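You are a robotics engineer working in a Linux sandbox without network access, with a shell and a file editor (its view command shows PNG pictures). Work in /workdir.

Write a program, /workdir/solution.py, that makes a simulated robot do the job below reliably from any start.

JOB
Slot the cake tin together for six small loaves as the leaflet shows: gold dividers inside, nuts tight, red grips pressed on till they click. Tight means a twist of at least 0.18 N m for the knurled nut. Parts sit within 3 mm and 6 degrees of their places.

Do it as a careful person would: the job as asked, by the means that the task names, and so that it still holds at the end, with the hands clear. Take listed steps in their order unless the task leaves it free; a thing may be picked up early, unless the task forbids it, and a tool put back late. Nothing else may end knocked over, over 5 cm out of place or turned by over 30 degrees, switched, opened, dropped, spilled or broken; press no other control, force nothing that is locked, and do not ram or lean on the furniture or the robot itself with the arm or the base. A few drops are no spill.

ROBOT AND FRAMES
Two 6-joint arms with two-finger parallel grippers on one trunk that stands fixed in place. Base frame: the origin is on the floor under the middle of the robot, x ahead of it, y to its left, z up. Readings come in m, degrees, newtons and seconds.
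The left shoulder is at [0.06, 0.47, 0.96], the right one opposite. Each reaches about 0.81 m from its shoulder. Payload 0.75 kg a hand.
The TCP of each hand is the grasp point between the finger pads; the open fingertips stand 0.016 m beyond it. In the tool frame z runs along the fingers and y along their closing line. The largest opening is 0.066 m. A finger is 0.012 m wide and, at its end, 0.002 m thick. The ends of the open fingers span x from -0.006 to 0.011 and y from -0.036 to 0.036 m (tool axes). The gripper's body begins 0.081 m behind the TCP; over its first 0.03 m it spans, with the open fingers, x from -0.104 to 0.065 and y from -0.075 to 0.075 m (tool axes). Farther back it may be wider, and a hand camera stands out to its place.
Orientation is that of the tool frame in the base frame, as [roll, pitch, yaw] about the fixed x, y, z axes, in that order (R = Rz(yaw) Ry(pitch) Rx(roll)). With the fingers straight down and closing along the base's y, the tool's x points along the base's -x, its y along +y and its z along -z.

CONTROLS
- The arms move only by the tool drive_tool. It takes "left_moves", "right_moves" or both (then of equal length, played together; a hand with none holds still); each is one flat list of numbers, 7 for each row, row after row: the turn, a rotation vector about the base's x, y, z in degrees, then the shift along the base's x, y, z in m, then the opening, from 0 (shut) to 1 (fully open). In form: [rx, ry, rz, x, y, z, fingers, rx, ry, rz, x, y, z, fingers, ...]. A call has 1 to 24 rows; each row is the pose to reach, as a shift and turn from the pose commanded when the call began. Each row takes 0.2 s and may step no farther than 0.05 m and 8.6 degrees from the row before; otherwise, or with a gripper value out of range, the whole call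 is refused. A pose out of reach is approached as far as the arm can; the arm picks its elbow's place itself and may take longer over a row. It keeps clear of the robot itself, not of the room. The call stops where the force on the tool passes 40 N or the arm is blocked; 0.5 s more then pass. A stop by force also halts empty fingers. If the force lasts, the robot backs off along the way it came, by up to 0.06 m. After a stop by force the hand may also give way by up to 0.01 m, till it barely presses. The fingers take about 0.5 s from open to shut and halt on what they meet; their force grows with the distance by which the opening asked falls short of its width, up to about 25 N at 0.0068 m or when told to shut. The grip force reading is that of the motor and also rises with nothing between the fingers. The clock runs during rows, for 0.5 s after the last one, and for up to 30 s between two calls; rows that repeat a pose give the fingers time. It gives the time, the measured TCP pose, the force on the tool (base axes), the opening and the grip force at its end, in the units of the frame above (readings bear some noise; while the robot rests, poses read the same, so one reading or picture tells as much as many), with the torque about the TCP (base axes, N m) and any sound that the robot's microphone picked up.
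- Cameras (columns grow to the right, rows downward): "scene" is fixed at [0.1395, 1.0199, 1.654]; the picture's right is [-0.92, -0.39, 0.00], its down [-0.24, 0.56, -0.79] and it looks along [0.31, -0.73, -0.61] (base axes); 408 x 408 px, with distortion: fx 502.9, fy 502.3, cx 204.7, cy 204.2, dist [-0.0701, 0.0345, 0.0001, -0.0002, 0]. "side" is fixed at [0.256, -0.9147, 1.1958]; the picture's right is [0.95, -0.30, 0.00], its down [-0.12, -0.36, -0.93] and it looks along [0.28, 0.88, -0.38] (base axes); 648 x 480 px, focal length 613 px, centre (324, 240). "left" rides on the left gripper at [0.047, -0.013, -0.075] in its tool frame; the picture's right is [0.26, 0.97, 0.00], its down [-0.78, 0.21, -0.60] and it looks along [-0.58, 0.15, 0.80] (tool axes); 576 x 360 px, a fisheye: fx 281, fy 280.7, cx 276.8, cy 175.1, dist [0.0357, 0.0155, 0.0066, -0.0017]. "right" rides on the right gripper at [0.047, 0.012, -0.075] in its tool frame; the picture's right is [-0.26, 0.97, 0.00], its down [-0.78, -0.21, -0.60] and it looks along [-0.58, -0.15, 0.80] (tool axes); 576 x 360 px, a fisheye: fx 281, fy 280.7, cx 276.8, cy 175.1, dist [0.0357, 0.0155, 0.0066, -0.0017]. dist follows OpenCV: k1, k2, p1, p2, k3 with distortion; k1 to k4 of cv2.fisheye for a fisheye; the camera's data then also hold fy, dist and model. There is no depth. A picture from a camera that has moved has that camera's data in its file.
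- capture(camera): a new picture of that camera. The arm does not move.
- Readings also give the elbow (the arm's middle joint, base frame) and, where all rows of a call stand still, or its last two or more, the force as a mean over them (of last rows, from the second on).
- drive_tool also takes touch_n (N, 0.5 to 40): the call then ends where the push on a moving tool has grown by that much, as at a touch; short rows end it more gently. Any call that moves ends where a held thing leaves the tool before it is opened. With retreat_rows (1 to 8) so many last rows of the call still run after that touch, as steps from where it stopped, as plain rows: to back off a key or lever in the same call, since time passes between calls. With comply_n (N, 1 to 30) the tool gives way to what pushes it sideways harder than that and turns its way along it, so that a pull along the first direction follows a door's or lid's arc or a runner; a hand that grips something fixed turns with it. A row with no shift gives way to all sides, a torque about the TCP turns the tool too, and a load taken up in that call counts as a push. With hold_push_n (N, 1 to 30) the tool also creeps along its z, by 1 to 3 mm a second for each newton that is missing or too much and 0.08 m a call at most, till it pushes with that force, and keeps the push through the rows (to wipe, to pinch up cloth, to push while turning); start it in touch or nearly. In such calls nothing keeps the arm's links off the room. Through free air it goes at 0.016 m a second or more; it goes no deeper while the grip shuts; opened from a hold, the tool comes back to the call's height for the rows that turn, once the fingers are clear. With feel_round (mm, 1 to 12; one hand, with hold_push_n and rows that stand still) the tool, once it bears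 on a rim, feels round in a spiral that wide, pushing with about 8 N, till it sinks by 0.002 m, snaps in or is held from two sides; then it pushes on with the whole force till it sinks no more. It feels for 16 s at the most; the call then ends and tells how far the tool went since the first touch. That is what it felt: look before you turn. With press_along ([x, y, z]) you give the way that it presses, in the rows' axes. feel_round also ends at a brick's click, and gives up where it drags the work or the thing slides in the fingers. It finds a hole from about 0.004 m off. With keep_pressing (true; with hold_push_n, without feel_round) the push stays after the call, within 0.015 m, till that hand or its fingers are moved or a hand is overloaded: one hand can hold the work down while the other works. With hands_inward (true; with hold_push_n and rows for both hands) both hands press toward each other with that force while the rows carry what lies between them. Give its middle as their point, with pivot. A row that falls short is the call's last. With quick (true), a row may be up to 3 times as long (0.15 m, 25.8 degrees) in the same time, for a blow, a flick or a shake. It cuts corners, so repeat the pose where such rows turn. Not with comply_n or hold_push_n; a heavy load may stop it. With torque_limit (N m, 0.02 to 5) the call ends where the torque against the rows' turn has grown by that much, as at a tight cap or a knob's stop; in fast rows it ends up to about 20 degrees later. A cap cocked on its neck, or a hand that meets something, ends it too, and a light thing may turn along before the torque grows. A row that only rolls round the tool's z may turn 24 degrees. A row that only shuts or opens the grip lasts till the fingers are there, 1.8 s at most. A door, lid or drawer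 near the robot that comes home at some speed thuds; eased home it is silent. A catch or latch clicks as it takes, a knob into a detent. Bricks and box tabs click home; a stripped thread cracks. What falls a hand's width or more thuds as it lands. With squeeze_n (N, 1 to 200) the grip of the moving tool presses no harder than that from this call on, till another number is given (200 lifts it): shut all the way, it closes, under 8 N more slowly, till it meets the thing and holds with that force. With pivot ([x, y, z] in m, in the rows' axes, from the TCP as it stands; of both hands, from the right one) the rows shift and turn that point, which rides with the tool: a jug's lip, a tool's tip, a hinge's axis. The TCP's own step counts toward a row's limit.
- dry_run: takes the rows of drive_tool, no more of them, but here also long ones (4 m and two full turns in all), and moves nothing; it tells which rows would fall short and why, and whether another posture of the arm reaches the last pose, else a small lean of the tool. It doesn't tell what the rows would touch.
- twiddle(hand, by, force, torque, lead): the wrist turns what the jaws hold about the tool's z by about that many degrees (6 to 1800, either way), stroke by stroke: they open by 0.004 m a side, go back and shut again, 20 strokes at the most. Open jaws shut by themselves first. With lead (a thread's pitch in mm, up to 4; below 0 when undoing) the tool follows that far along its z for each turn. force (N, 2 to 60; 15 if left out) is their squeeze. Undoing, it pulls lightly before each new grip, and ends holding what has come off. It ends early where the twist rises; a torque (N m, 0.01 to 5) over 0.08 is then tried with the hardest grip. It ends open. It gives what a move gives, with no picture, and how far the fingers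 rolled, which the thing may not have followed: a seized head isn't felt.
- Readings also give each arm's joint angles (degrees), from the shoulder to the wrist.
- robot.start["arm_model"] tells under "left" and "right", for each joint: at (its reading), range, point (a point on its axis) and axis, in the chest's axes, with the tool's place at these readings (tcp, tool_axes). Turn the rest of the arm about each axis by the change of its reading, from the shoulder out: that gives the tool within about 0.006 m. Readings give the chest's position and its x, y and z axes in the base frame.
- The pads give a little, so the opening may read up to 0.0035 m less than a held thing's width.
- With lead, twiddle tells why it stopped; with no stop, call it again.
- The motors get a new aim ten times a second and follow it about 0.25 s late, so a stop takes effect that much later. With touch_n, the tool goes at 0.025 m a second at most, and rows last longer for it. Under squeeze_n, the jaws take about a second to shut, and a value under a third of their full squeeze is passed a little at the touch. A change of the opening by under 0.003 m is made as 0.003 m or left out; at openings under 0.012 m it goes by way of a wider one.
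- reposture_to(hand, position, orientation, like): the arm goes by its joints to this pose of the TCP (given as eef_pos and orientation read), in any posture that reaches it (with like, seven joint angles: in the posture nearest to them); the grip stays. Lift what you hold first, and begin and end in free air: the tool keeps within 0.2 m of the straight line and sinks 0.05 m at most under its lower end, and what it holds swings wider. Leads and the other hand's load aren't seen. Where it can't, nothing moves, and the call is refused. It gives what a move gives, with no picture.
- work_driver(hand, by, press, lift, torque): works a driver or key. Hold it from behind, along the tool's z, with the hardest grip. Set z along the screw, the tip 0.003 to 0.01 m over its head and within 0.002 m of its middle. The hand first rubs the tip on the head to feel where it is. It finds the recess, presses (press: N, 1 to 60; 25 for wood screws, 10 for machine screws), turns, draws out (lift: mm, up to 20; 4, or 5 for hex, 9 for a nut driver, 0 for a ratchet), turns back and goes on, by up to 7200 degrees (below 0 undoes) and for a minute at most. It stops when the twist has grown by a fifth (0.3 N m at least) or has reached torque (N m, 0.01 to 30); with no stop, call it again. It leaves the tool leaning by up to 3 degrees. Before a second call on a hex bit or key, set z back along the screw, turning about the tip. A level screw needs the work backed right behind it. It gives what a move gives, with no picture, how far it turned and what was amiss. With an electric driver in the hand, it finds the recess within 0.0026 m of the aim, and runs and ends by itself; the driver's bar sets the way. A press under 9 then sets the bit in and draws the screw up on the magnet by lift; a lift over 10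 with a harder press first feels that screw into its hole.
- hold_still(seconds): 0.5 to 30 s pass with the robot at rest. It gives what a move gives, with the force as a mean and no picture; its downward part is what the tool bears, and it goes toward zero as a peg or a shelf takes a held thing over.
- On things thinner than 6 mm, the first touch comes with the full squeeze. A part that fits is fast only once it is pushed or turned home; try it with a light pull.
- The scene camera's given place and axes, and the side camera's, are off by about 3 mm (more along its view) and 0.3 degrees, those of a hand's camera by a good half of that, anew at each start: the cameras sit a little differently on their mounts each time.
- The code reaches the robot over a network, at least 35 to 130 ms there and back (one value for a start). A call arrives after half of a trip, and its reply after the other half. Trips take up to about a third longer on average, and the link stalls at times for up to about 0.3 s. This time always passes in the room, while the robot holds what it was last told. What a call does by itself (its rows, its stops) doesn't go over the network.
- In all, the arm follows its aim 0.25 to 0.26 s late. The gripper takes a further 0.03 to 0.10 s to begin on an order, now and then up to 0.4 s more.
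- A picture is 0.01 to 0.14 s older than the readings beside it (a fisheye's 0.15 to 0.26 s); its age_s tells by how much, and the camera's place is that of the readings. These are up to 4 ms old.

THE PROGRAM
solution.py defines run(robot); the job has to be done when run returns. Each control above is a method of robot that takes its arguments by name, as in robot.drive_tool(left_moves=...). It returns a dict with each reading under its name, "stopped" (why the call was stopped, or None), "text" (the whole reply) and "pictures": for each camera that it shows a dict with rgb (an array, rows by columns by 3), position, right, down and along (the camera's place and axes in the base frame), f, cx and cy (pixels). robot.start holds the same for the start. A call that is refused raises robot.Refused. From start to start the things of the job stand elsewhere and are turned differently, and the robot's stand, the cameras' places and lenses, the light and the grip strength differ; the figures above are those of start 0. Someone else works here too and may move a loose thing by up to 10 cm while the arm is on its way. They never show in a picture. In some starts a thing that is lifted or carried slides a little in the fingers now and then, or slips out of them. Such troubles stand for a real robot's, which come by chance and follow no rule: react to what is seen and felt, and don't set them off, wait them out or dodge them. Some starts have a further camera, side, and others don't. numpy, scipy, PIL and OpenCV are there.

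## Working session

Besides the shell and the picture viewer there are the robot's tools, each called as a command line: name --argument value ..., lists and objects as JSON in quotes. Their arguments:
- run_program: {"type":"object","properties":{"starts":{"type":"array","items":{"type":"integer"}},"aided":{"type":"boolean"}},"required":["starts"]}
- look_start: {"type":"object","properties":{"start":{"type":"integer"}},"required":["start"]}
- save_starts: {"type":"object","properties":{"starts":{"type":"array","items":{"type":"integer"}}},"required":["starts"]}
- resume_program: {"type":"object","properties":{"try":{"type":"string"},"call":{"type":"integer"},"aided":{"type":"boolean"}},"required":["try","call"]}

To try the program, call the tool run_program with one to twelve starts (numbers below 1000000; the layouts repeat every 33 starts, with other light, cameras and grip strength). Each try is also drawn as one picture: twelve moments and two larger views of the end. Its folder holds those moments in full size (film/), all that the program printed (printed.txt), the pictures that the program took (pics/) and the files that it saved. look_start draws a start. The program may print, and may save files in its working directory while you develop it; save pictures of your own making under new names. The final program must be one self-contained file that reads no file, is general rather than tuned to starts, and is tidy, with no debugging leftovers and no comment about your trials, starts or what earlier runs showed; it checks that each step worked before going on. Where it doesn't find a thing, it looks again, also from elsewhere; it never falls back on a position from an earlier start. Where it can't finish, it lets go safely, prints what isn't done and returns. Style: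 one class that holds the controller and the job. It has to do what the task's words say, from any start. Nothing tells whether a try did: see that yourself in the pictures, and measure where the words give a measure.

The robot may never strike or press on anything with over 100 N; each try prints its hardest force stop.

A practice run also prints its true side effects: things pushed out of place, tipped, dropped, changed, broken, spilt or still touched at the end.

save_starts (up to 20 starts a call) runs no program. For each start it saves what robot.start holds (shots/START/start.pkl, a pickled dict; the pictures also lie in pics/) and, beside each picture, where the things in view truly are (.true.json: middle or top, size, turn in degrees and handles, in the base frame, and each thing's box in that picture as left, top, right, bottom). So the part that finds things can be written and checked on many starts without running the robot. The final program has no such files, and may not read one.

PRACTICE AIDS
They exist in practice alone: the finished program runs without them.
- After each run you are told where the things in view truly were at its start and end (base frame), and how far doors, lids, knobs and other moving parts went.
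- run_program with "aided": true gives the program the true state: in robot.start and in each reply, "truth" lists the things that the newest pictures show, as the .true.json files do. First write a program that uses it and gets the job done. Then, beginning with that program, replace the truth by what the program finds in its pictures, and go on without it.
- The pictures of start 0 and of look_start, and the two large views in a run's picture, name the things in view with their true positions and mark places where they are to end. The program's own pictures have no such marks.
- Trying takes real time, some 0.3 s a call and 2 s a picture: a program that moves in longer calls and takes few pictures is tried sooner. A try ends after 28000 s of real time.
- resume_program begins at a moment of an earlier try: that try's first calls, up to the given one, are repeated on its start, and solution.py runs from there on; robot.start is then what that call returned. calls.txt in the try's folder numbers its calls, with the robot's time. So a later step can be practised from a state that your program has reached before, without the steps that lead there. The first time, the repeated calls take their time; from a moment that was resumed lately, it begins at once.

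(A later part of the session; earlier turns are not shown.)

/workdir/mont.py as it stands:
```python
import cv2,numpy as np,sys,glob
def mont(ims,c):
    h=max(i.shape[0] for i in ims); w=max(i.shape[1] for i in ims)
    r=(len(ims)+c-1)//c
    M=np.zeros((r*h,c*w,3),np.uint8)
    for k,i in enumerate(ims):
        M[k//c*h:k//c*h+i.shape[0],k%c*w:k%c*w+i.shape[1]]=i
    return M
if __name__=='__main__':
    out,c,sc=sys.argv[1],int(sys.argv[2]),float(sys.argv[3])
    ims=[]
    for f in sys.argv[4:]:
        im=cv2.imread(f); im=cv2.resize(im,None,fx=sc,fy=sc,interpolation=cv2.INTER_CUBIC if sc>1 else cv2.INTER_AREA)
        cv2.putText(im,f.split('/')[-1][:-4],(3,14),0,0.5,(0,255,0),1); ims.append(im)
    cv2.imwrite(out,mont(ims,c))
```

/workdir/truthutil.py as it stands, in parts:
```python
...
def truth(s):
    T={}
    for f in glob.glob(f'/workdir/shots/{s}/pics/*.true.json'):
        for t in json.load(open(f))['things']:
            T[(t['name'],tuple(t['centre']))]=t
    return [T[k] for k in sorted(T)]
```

View /workdir/v/a.png

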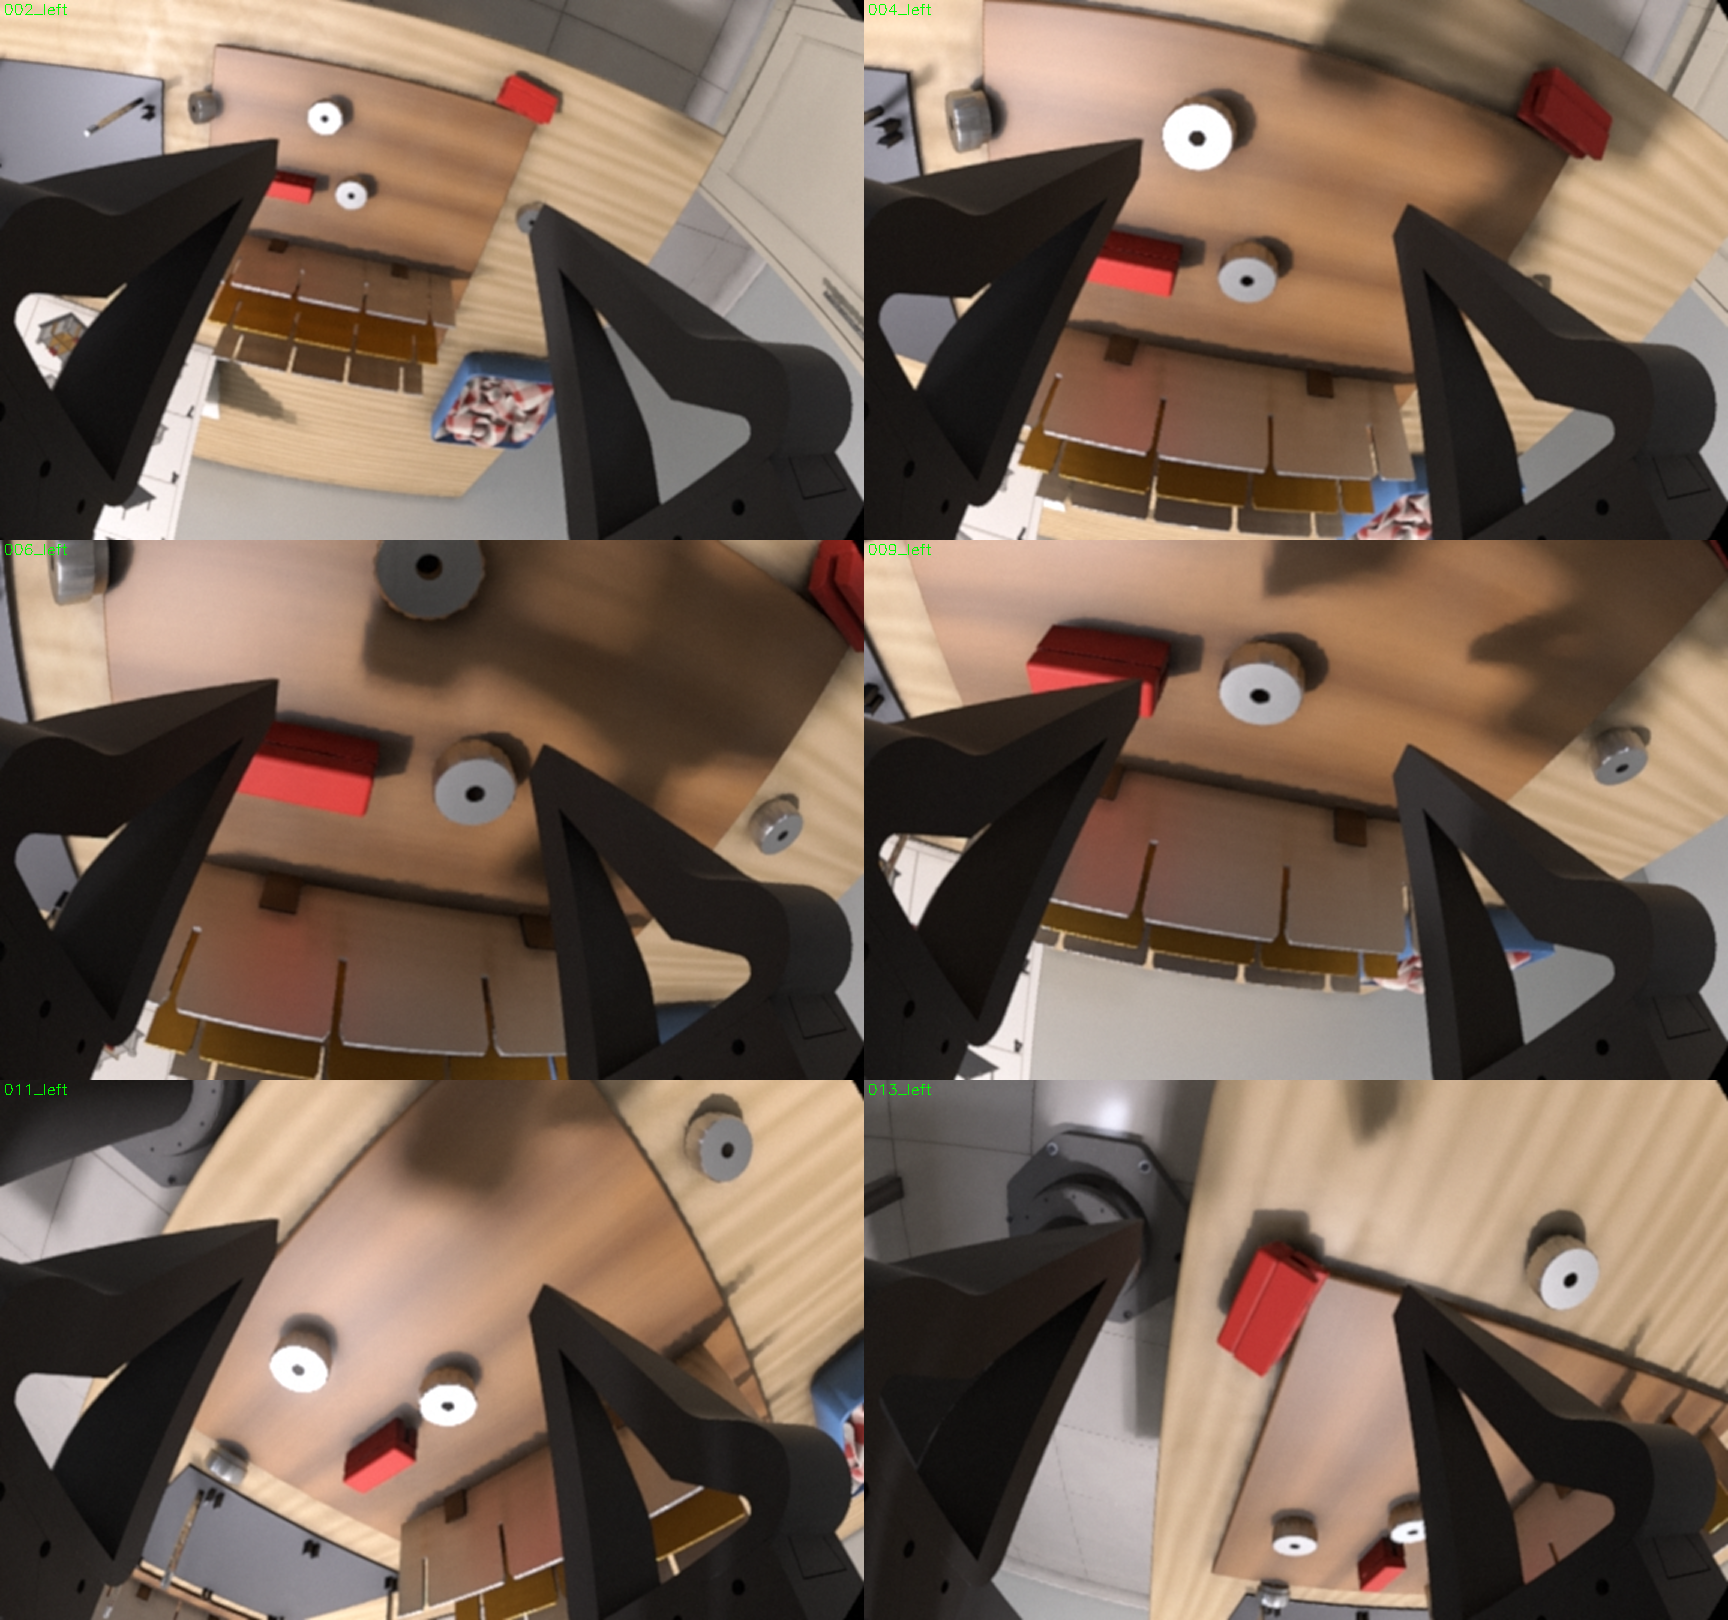

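View /workdir/v/b.png

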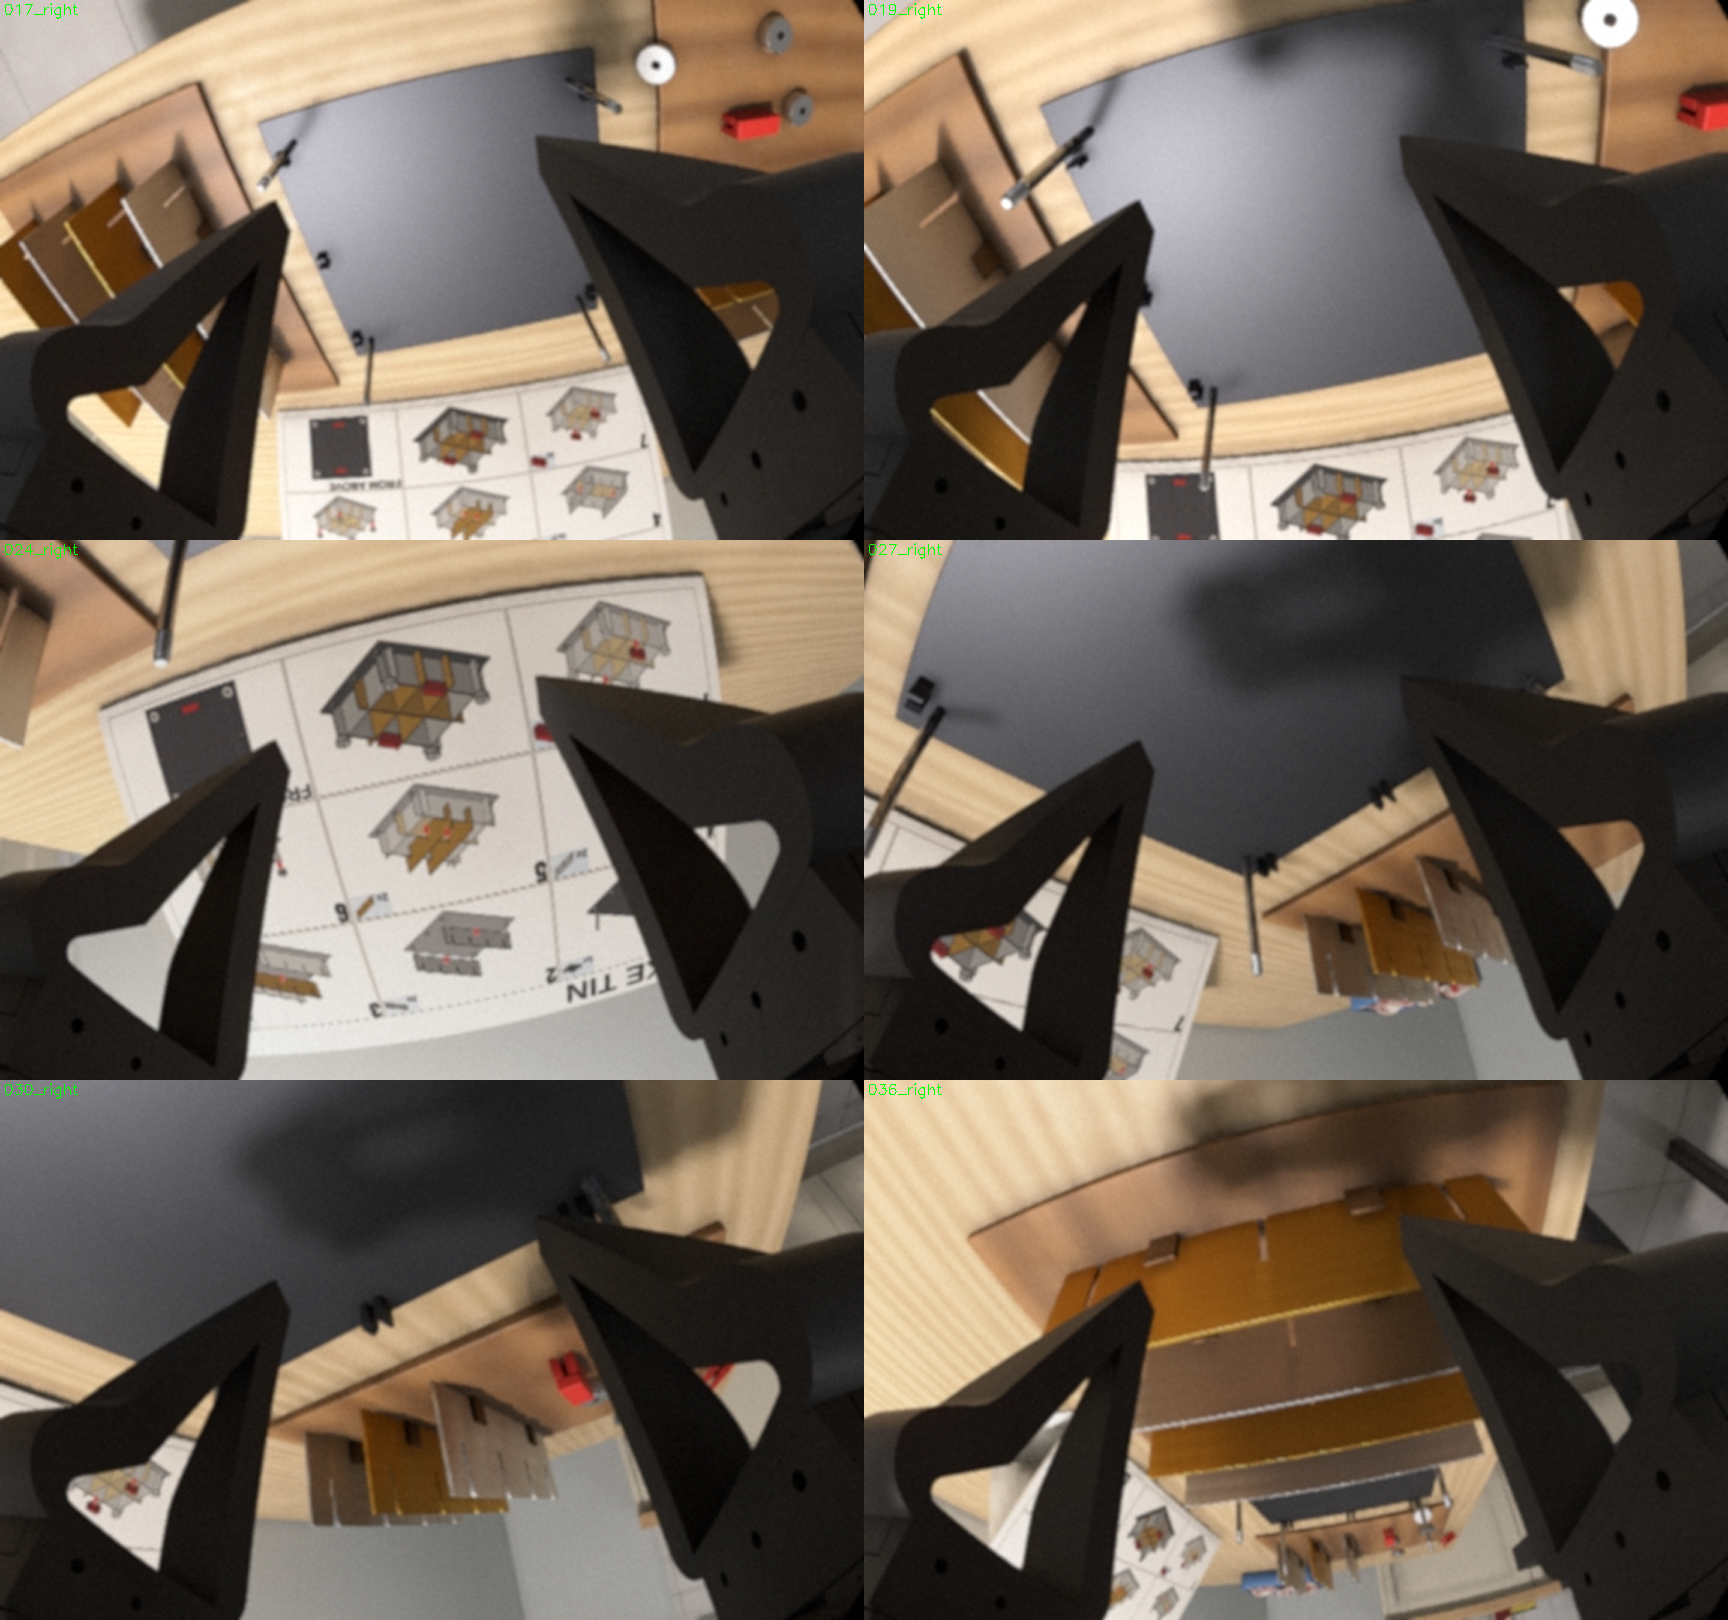

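```bash
cd /workdir; python3 - <<'E'
import cv2,numpy as np
from mont import mont
P='runs/003_start0/pics/'
a=cv2.imread(P+'024_right.png')[30:260,60:470][::-1,::-1]
b=cv2.imread(P+'021_right.png')[100:330,80:490][::-1,::-1]
cv2.imwrite('v/a.png',mont([cv2.resize(x,None,fx=3.4,fy=3.4,interpolation=cv2.INTER_CUBIC) for x in (a,b)],1))
E
```

```text
(no output)
```

View /workdir/v/a.png

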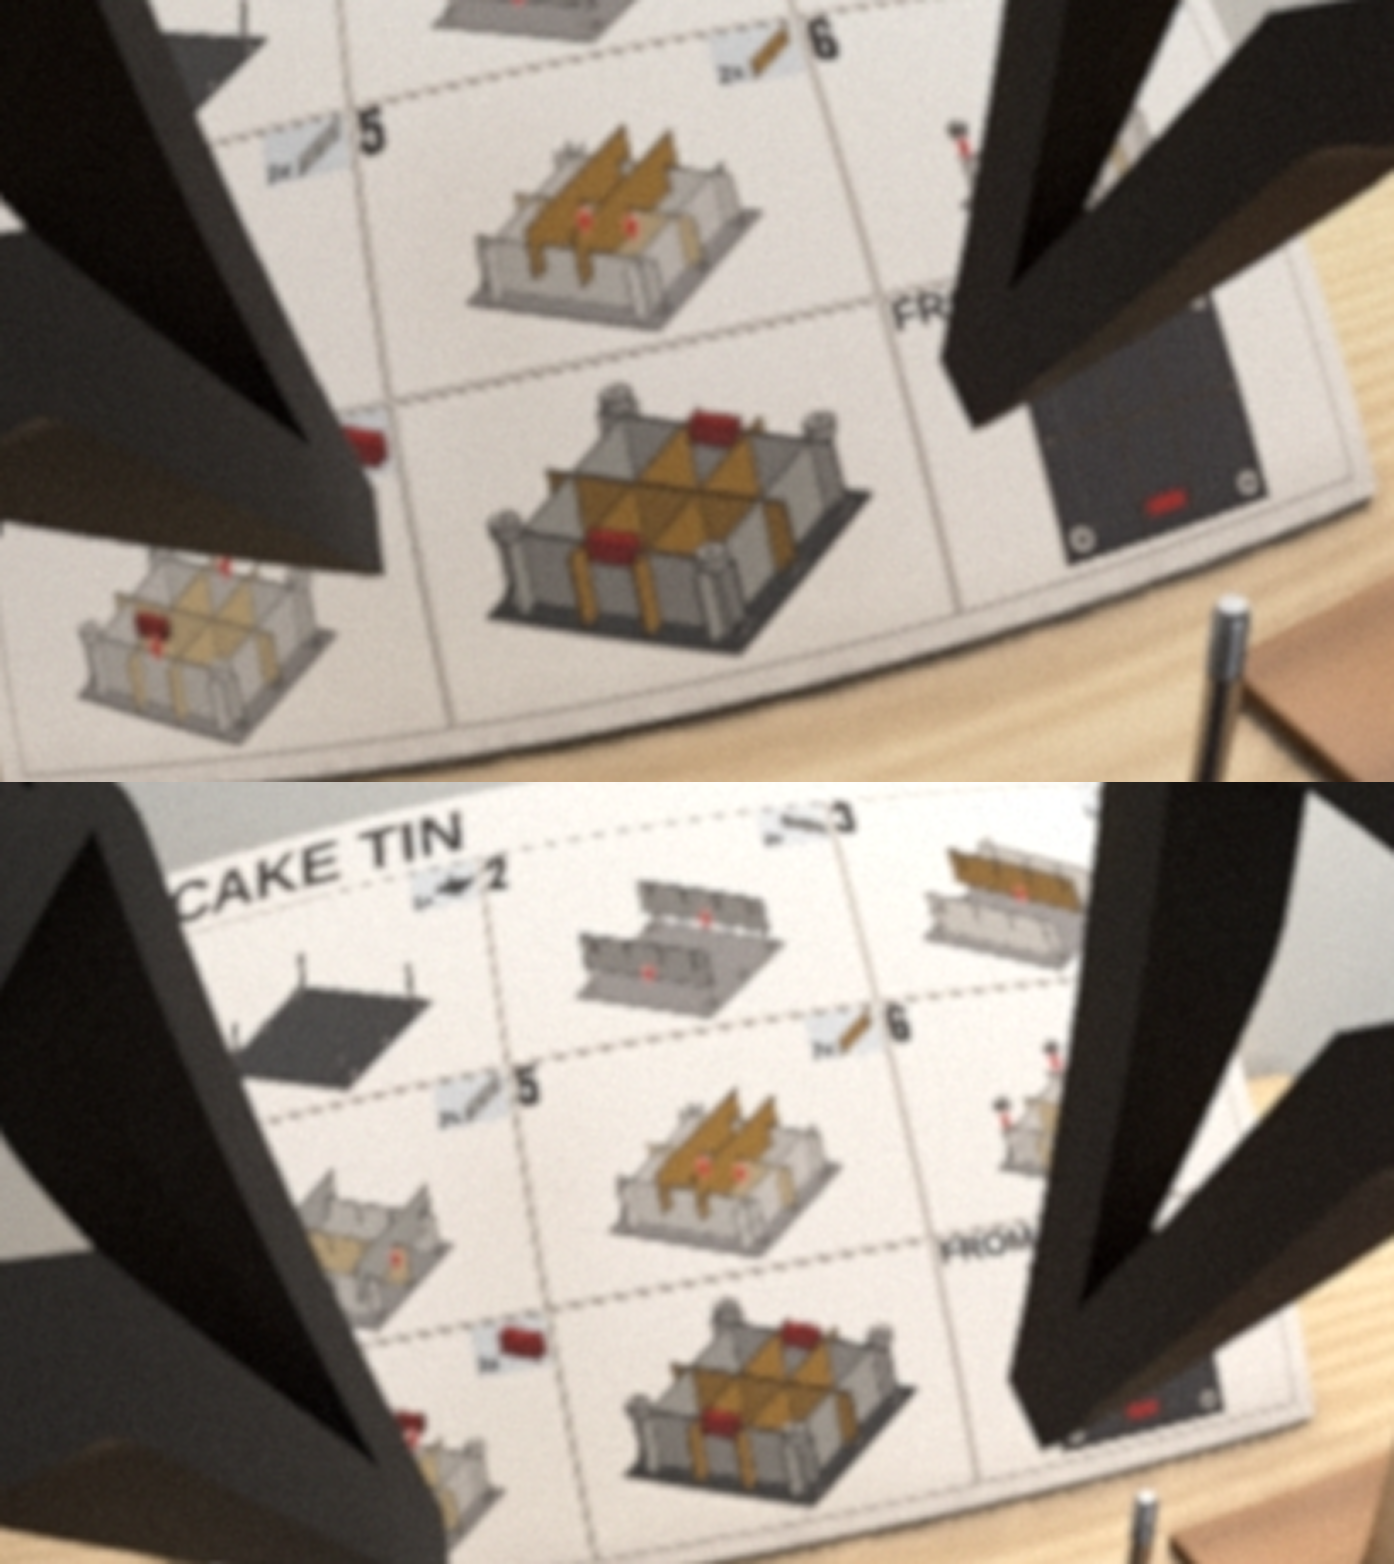

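```bash
cd /workdir
cat > base0.py <<'E'
import numpy as np, pickle, time
from scipy.spatial.transform import Rotation as Rot
def rv(v): return Rot.from_rotvec(v).as_matrix()
def lg(R): return Rot.from_matrix(R).as_rotvec()
def rpy(o): return Rot.from_euler('xyz',o,degrees=True).as_matrix()
def tool_R(heading,tilt,roll=0):
    D=np.diag([-1.,1,-1])
    return rv([0,0,np.radians(heading)])@rv([0,-np.radians(tilt),0])@D@rv([0,0,np.radians(roll)])
class C:
    def __init__(s,robot):
        s.r=robot; s.last=robot.start
        s.cmd={h:(rpy(s.last[h+'_orientation']),np.array(s.last[h+'_eef_pos'])) for h in('left','right')}
        s.log=[]; s.moves=[]
    def go(s,h,p,R,g=1.0,rep=1,quiet=False,**k):
        R0,p0=s.cmd[h]; d=np.array(p)-p0; w=np.degrees(lg(R@R0.T))
        n=int(max(np.linalg.norm(d)/0.04,np.linalg.norm(w)/7.5))+1
        rows=[]
        for i in range(1,n+1): rows+=list(w*i/n)+list(d*i/n)+[g]
        rows+=rows[-7:]*min(rep,24-n)
        s.last=s.r.drive_tool(**{h+'_moves':[float(x) for x in rows]},**k)
        s.cmd[h]=(R,np.array(p))
        s.moves.append((h,R,np.array(p),{a:b for a,b in s.last.items() if a not in('truth','text')}))
        if not quiet: print('go',h,np.round(p,3),'->',s.last[h+'_eef_pos'],'rot err',np.round(np.degrees(lg(rpy(s.last[h+'_orientation'])@R.T)),1),s.last['stopped'])
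    def pic(s,c):
        r=s.r.capture(camera=c); r['n_moves']=len(s.moves); s.log.append(r); return r
    def save(s):
        pickle.dump(dict(log=s.log,moves=s.moves,start=s.r.start),open('log.pkl','wb'))
E
cat > exp.py <<'E'
def run(robot):
    c=C(robot)
    c.go('right',[0.60,-0.10,0.93],tool_R(0,40))
    for g in (1,0.75,0.5,0.25,0.0):
        c.go('right',[0.60,-0.10,0.93],tool_R(0,40),g,4); c.pic('right')
    c.go('right',[0.45,-0.12,0.93],tool_R(0,0))
    # pegs
    c.go('right',[0.535,-0.14,0.86],tool_R(0,0))
    c.go('right',[0.535,-0.14,0.79],tool_R(0,0)); c.pic('right')
    c.go('right',[0.535,-0.165,0.775],tool_R(0,0)); c.pic('right')
    c.go('right',[0.53,-0.165,0.775],tool_R(0,20)); c.pic('right')
    c.go('right',[0.535,-0.14,0.86],tool_R(0,0))
    c.go('right',[0.535,-0.19,0.86],tool_R(90,0))
    c.go('right',[0.535,-0.185,0.79],tool_R(90,0)); c.pic('right')
    c.go('right',[0.535,-0.10,0.86],tool_R(90,10))
    c.go('right',[0.535,0.0,0.78],tool_R(75,35)); c.pic('right')
    c.go('right',[0.535,0.02,0.775],tool_R(75,40)); c.pic('right')
    c.go('right',[0.5,-0.08,0.90],tool_R(60,30))
    c.go('right',[0.44,-0.05,0.90],tool_R(30,10))
    c.go('right',[0.43,-0.04,0.775],tool_R(50,20)); c.pic('right')
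    c.go('right',[0.44,-0.05,0.90],tool_R(30,10))
    c.go('right',[0.40,-0.25,1.0],tool_R(45,10))
    c.go('left',[0.60,0.10,0.95],tool_R(-25,40))
    for g in (1,0.75,0.5,0.25,0.0):
        c.go('left',[0.60,0.10,0.95],tool_R(-25,40),g,4); c.pic('left')
    c.go('left',[0.42,0.10,0.98],tool_R(0,0))
    c.go('right',[0.42,-0.10,1.02],tool_R(90,55)); c.pic('right'); c.pic('side')
    c.go('left',[0.42,0.10,0.98],tool_R(-90,0)); c.pic('right'); c.pic('side')
    c.go('left',[0.42,0.10,0.98],tool_R(-90,0),0,3); c.pic('right'); c.pic('side')
    c.go('left',[0.42,0.10,0.98],tool_R(0,0),0,3); c.pic('right'); c.pic('side')
    c.go('right',[0.40,-0.25,1.0],tool_R(45,10))
    # grip, end on
    c.go('left',[0.49,0.2,0.90],tool_R(-90,10))
    c.go('left',[0.49,0.2,0.80],tool_R(-90,25)); c.pic('left')
    c.go('left',[0.485,0.18,0.80],tool_R(-90,40)); c.pic('left')
    c.go('left',[0.49,0.2,0.90],tool_R(-90,10))
    c.go('left',[0.372,0.37,0.86],tool_R(-99,0))
    c.go('left',[0.372,0.36,0.79],tool_R(-99,25)); c.pic('left')
    c.go('left',[0.372,0.37,0.86],tool_R(-50,0))
    c.go('left',[0.372,0.35,0.79],tool_R(-9,0)); c.pic('left')
    c.save()
E
cat base0.py exp.py > solution.py
```

```text
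(no output)
```

run_program --starts '[0]'

```text
start 0: the program ran to its end; ended at 82 s after 71 calls; force stops 0; side effects: none; picture: runs/004_start0/film.png
truly, at the start (base frame, m): tin floor plate middle [0.54, -0.076, 0.782], turned -91.0 degrees; side wall middle [0.565, 0.23, 0.783], turned -90.0 degrees; side wall middle [0.675, 0.23, 0.783], turned -90.0 degrees; middle divider middle [0.62, 0.23, 0.783], turned -90.0 degrees; end wall middle [0.532, -0.271, 0.783], turned -1.0 degrees; end wall middle [0.529, -0.391, 0.783], turned -1.0 degrees; cross divider middle [0.531, -0.331, 0.783], turned -1.0 degrees; cross divider middle [0.528, -0.451, 0.783], turned -1.0 degrees; knurled nut middle [0.488, 0.23, 0.755], turned 71.0 degrees; knurled nut middle [0.477, 0.395, 0.747], turned 113.0 degrees; knurled nut middle [0.425, 0.197, 0.755], turned -90.0 degrees; knurled nut middle [0.438, 0.09, 0.754], turned -119.0 degrees; tin grip middle [0.372, 0.348, 0.752], turned -99.0 degrees; tin grip middle [0.493, 0.175, 0.759], turned -90.0 degrees; small wall stand middle [0.545, 0.23, 0.754], turned -90.0 degrees
truly, at the end (base frame, m): tin floor plate middle [0.54, -0.076, 0.782], turned -91.0 degrees; side wall middle [0.565, 0.23, 0.783], turned -90.0 degrees; side wall middle [0.675, 0.23, 0.783], turned -90.0 degrees; middle divider middle [0.62, 0.23, 0.783], turned -90.0 degrees; end wall middle [0.532, -0.271, 0.783], turned -1.0 degrees; end wall middle [0.529, -0.391, 0.783], turned -1.0 degrees; cross divider middle [0.531, -0.331, 0.783], turned -1.0 degrees; cross divider middle [0.528, -0.451, 0.783], turned -1.0 degrees; knurled nut middle [0.488, 0.23, 0.755], turned 71.0 degrees; knurled nut middle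 [0.477, 0.395, 0.747], turned 113.0 degrees; knurled nut middle [0.425, 0.197, 0.755], turned -90.0 degrees; knurled nut middle [0.438, 0.09, 0.754], turned -119.0 degrees; tin grip middle [0.372, 0.348, 0.752], turned -99.0 degrees; tin grip middle [0.493, 0.175, 0.759], turned -90.0 degrees; small wall stand middle [0.545, 0.23, 0.754], turned -90.0 degrees; large wall stand middle [0.53, -0.361, 0.754], turned -91.0 degrees
0.1914, 0.8475] rot err [-0.6  2.9  0.1] None
go right [ 0.535 -0.185  0.79 ] -> [0.5337, -0.1867, 0.7926] rot err [0.3 1.4 0.2] None
go right [ 0.535 -0.1    0.86 ] -> [0.5312, -0.1027, 0.8567] rot err [-0.2  2.1  0.4] None
go right [0.535 0.    0.78 ] -> [0.5339, -0.0032, 0.7818] rot err [-0.1  1.2  0.8] None
go right [0.535 0.02  0.775] -> [0.5303, 0.0153, 0.7717] rot err [-0.6  1.7  0.7] None
go right [ 0.5  -0.08  0.9 ] -> [0.4982, -0.0813, 0.886] rot err [-0.1  2.   0.7] None
go right [ 0.44 -0.05  0.9 ] -> [0.4385, -0.0538, 0.8988] rot err [0.3 0.8 0. ] None
go right [ 0.43  -0.04   0.775] -> [0.4288, -0.042, 0.7797] rot err [0.7 0.8 0.3] None
go right [ 0.44 -0.05  0.9 ] -> [0.4349, -0.054, 0.8832] rot err [-0.6  1.8  0.7] None
go right [ 0.4  -0.25  1.  ] -> [0.4006, -0.2488, 0.9986] rot err [ 0.4  1.5 -0.1] None
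go left [0.6  0.1  0.95] -> [0.5957, 0.1016, 0.9433] rot err [ 0.3  1.2 -0.1] None
go left [0.6  0.1  0.95] -> [0.596, 0.1015, 0.9436] rot err [ 0.3  1.1 -0.1] None
go left [0.6  0.1  0.95] -> [0.5966, 0.101, 0.9441] rot err [ 0.1  0.9 -0.2] None
go left [0.6  0.1  0.95] -> [0.597, 0.1013, 0.9441] rot err [ 0.2  0.7 -0.2] None
go left [0.6  0.1  0.95] -> [0.5971, 0.1013, 0.944] rot err [ 0.1  0.7 -0.3] None
go left [0.6  0.1  0.95] -> [0.5971, 0.1012, 0.9439] rot err [ 0.1  0.7 -0.3] None
go left [0.42 0.1  0.98] -> [0.4189, 0.1015, 0.9655] rot err [ 1.3  0.7 -0.1] None
go right [ 0.42 -0.1   1.02] -> [0.4165, -0.1011, 1.0195] rot err [-0.3  1.4  0.9] None
go left [0.42 0.1  0.98] -> [0.4179, 0.1012, 0.9738] rot err [0.4 1.7 0.1] None
go left [0.42 0.1  0.98] -> [0.4181, 0.1011, 0.9742] rot err [0.4 1.6 0.1] None
go left [0.42 0.1  0.98] -> [0.4193, 0.1014, 0.9696] rot err [0.9 0.7 0.2] None
go right [ 0.4  -0.25  1.  ] -> [0.3982, -0.2521, 0.9949] rot err [0.1 2.  0.2] None
go left [0.49 0.2  0.9 ] -> [0.4891, 0.2007, 0.9024] rot err [-0.2  0.9  0.1] None
go left [0.49 0.2  0.8 ] -> [0.4879, 0.2013, 0.8021] rot err [-0.2  0.8 -0.6] None
go left [0.485 0.18  0.8  ] -> [0.4847, 0.1805, 0.8029] rot err [-0.2  0.2 -0.6] None
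go left [0.49 0.2  0.9 ] -> [0.4845, 0.2029, 0.8827] rot err [0.4 2.9 0. ] None
go left [0.372 0.37  0.86 ] -> [0.3696, 0.3697, 0.8584] rot err [-0.3  2.4  0.2] None
go left [0.372 0.36  0.79 ] -> [0.3715, 0.3594, 0.7943] rot err [-0.5  0.8 -0.5] None
go left [0.372 0.37  0.86 ] -> [0.3652, 0.3725, 0.8551] rot err [-0.3  1.7  0. ] None
go left [0.372 0.35  0.79 ] -> [0.3707, 0.3509, 0.7939] rot err [-0.7 -0.3  0.1] None
```

```bash
cd /workdir; ls runs/004_start0/pics/*.png | xargs -n1 basename | tr '\n' ' '; python3 - <<'E'
import pickle,cv2,numpy as np
from mont import mont
L=pickle.load(open('runs/004_start0/log.pkl','rb'))['log']
ims=[]
for i,r in enumerate(L):
    c=list(r['pictures'])[0]; im=r['pictures'][c]['rgb'][...,::-1].copy()
    cv2.putText(im,f"{i} {c} {r.get(c+'_finger_gap','')}",(3,14),0,0.5,(0,255,0),1); ims.append(im)
cv2.imwrite('v/a.png',mont([ims[i] for i in (2,4,5,6,7,8,9,10,11,16,25,26,27,28)],3))
cv2.imwrite('v/b.png',mont([cv2.resize(ims[i],None,fx=1.3,fy=1.3) for i in (17,19,21,23)],2))
E
```

```text
000_left.png 000_right.png 000_scene.png 000_side.png 003_right.png 006_right.png 008_right.png 010_right.png 013_right.png 017_right.png 020_right.png 022_right.png 027_right.png 030_right.png 033_right.png 038_right.png 044_left.png 046_left.png 049_left.png 051_left.png 053_left.png 057_right.png 058_side.png 061_right.png 062_side.png 064_right.png 065_side.png 068_right.png 069_side.png 074_left.png 076_left.png 081_left.png 085_left.png 
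```

View /workdir/v/a.png

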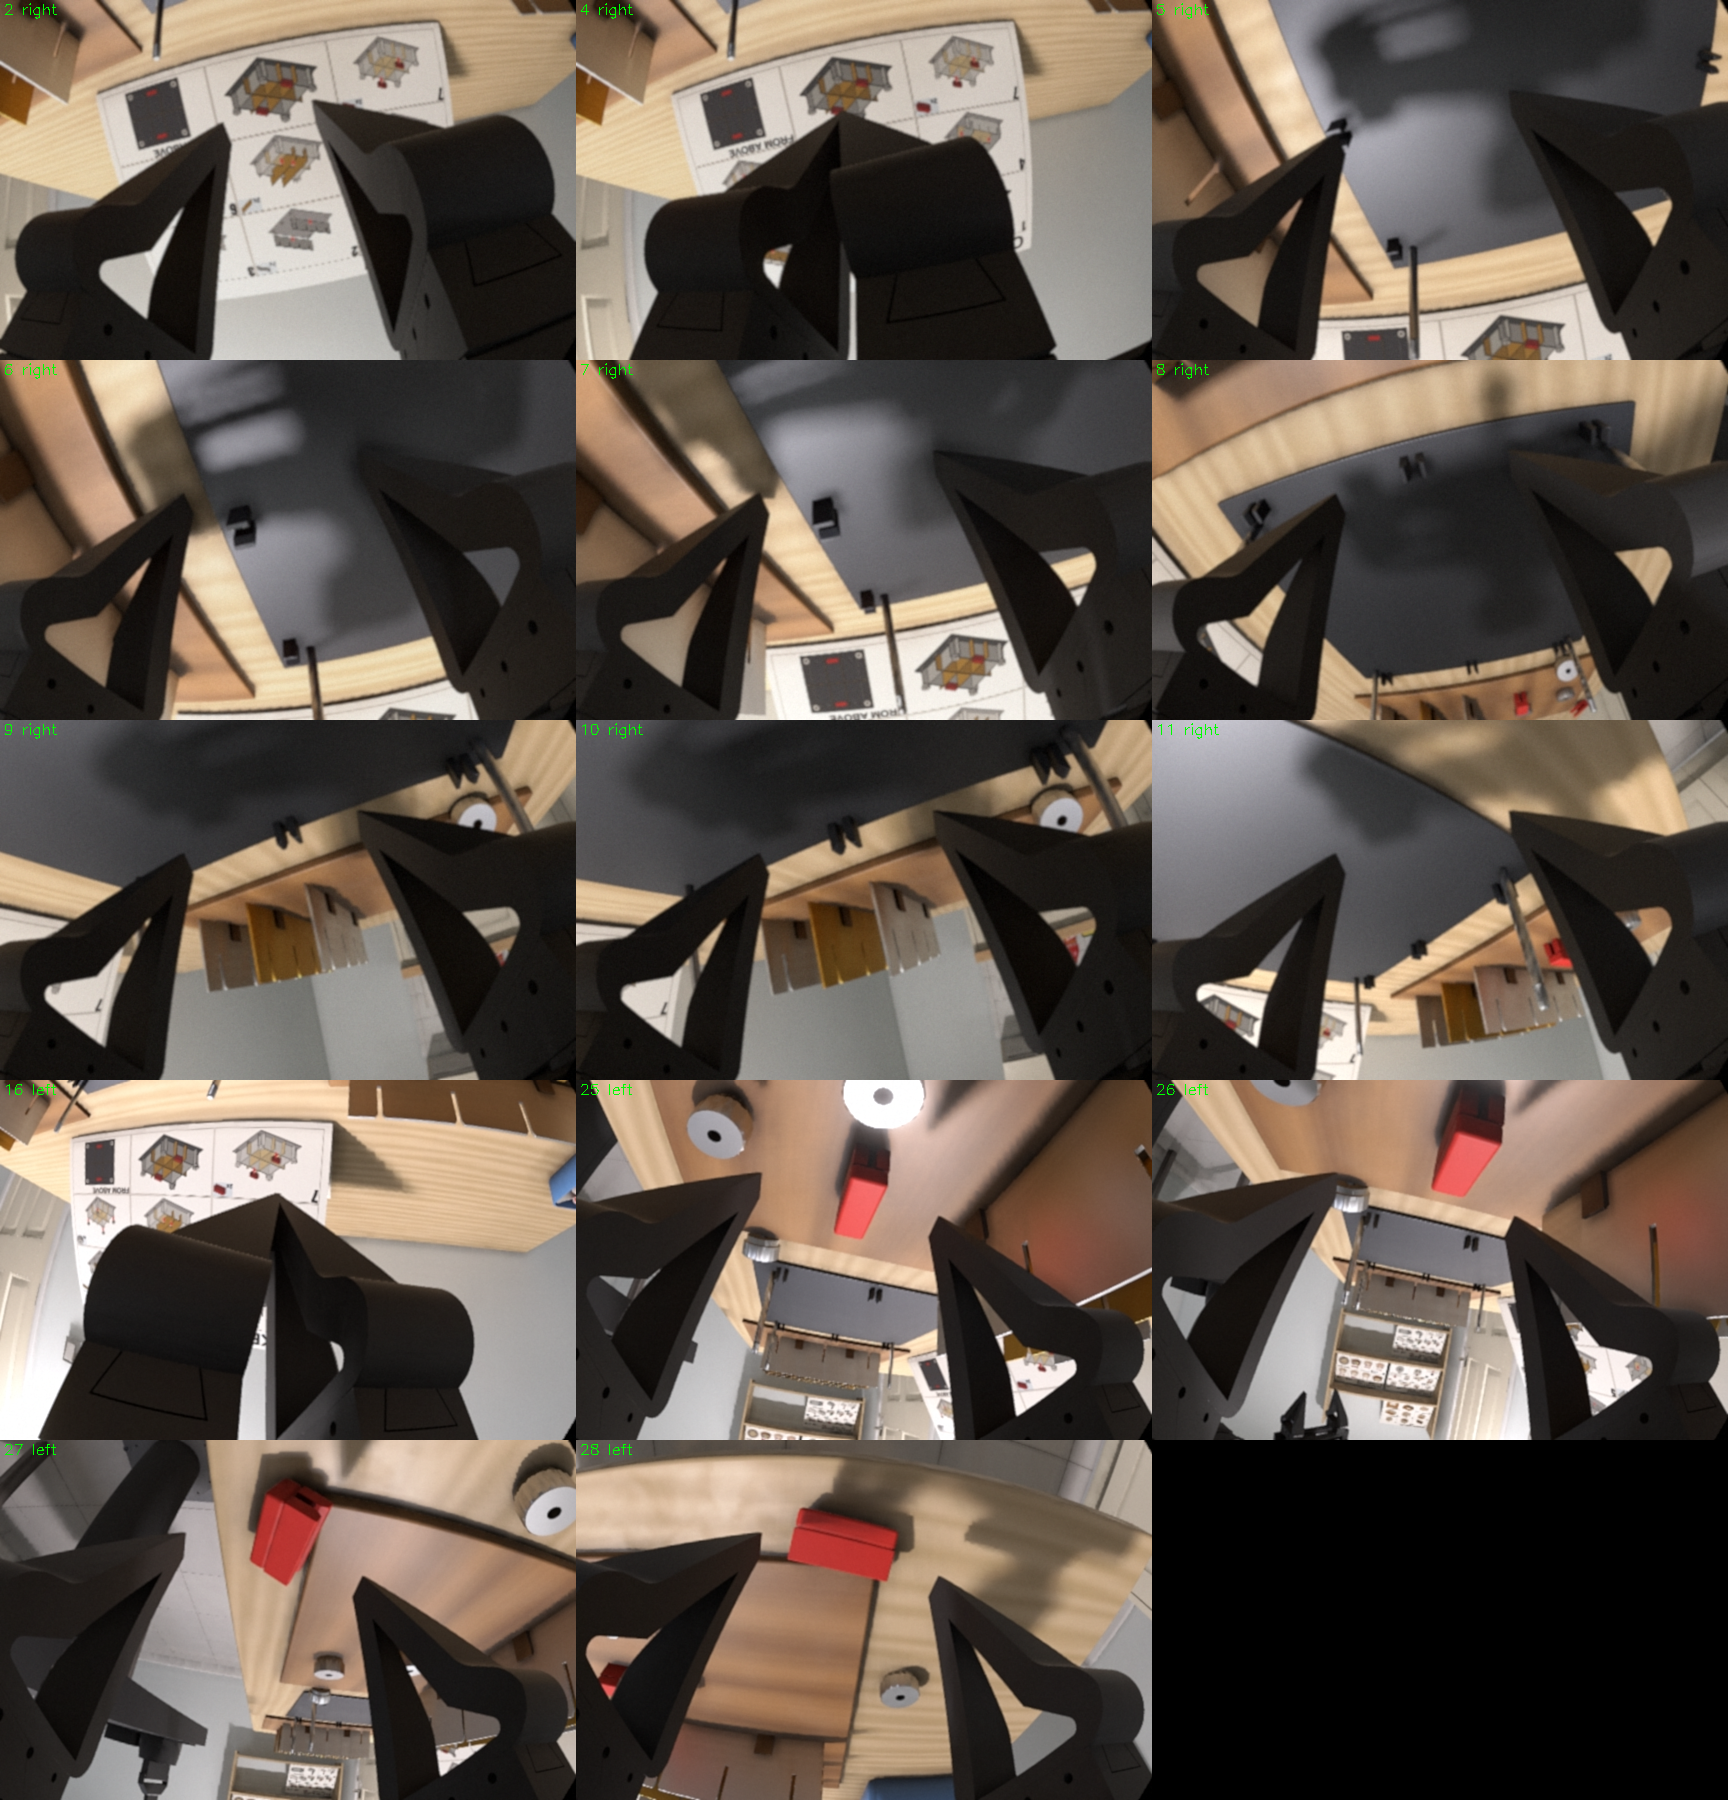

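View /workdir/v/b.png

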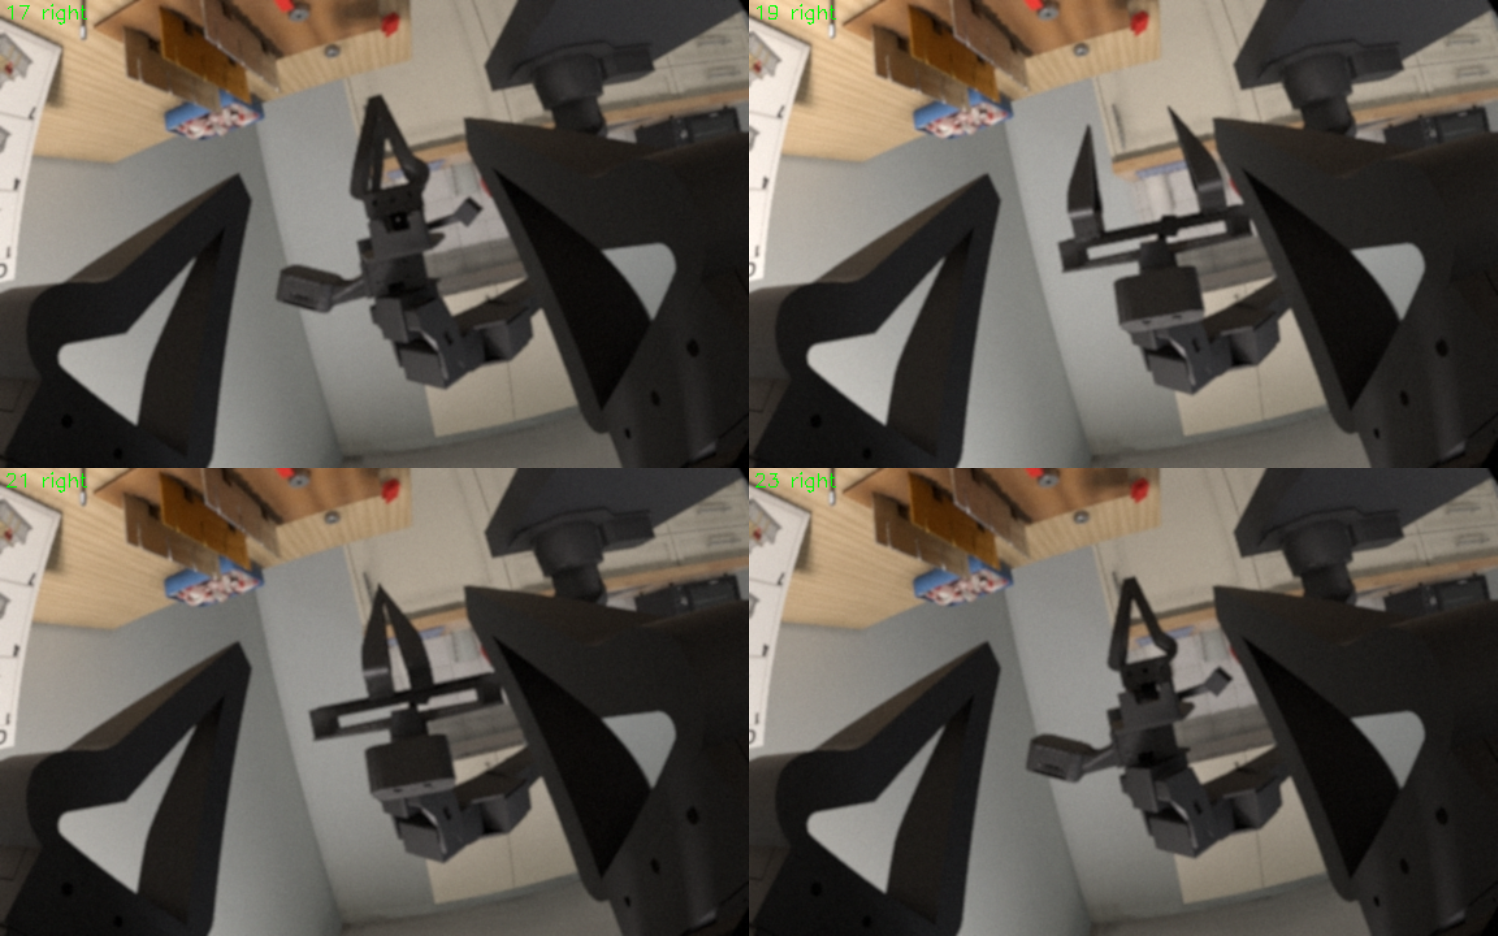

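```bash
cd /workdir; python3 - <<'E'
import pickle,cv2,numpy as np
from mont import mont
L=pickle.load(open('runs/004_start0/log.pkl','rb'))['log']
def im(i): return list(L[i]['pictures'].values())[0]['rgb'][...,::-1]
def up(x,s): return cv2.resize(x,None,fx=s,fy=s,interpolation=cv2.INTER_CUBIC)
def gam(x,g=0.55): return (255*(x/255.)**g).astype(np.uint8)
a=[up(gam(im(i)[0:170,150:330]),2.6) for i in (18,22)]
b=[up(gam(im(10)[80:150,230:300]),6.3),up(gam(im(10)[10:80,440:510]),6.3),up(gam(im(6)[135:205,205:275]),6.3),up(gam(im(8)[70:140,225:295]),6.3)]
c=[up(gam(im(27)[25:155,225:355],0.8),3.4),up(gam(im(25)[45:165,225:345],0.6),3.7),up(gam(im(11)[130:300,290:460]),2.6)]
cv2.imwrite('v/a.png',mont(a+b+c,3))
E
```

```text
(no output)
```

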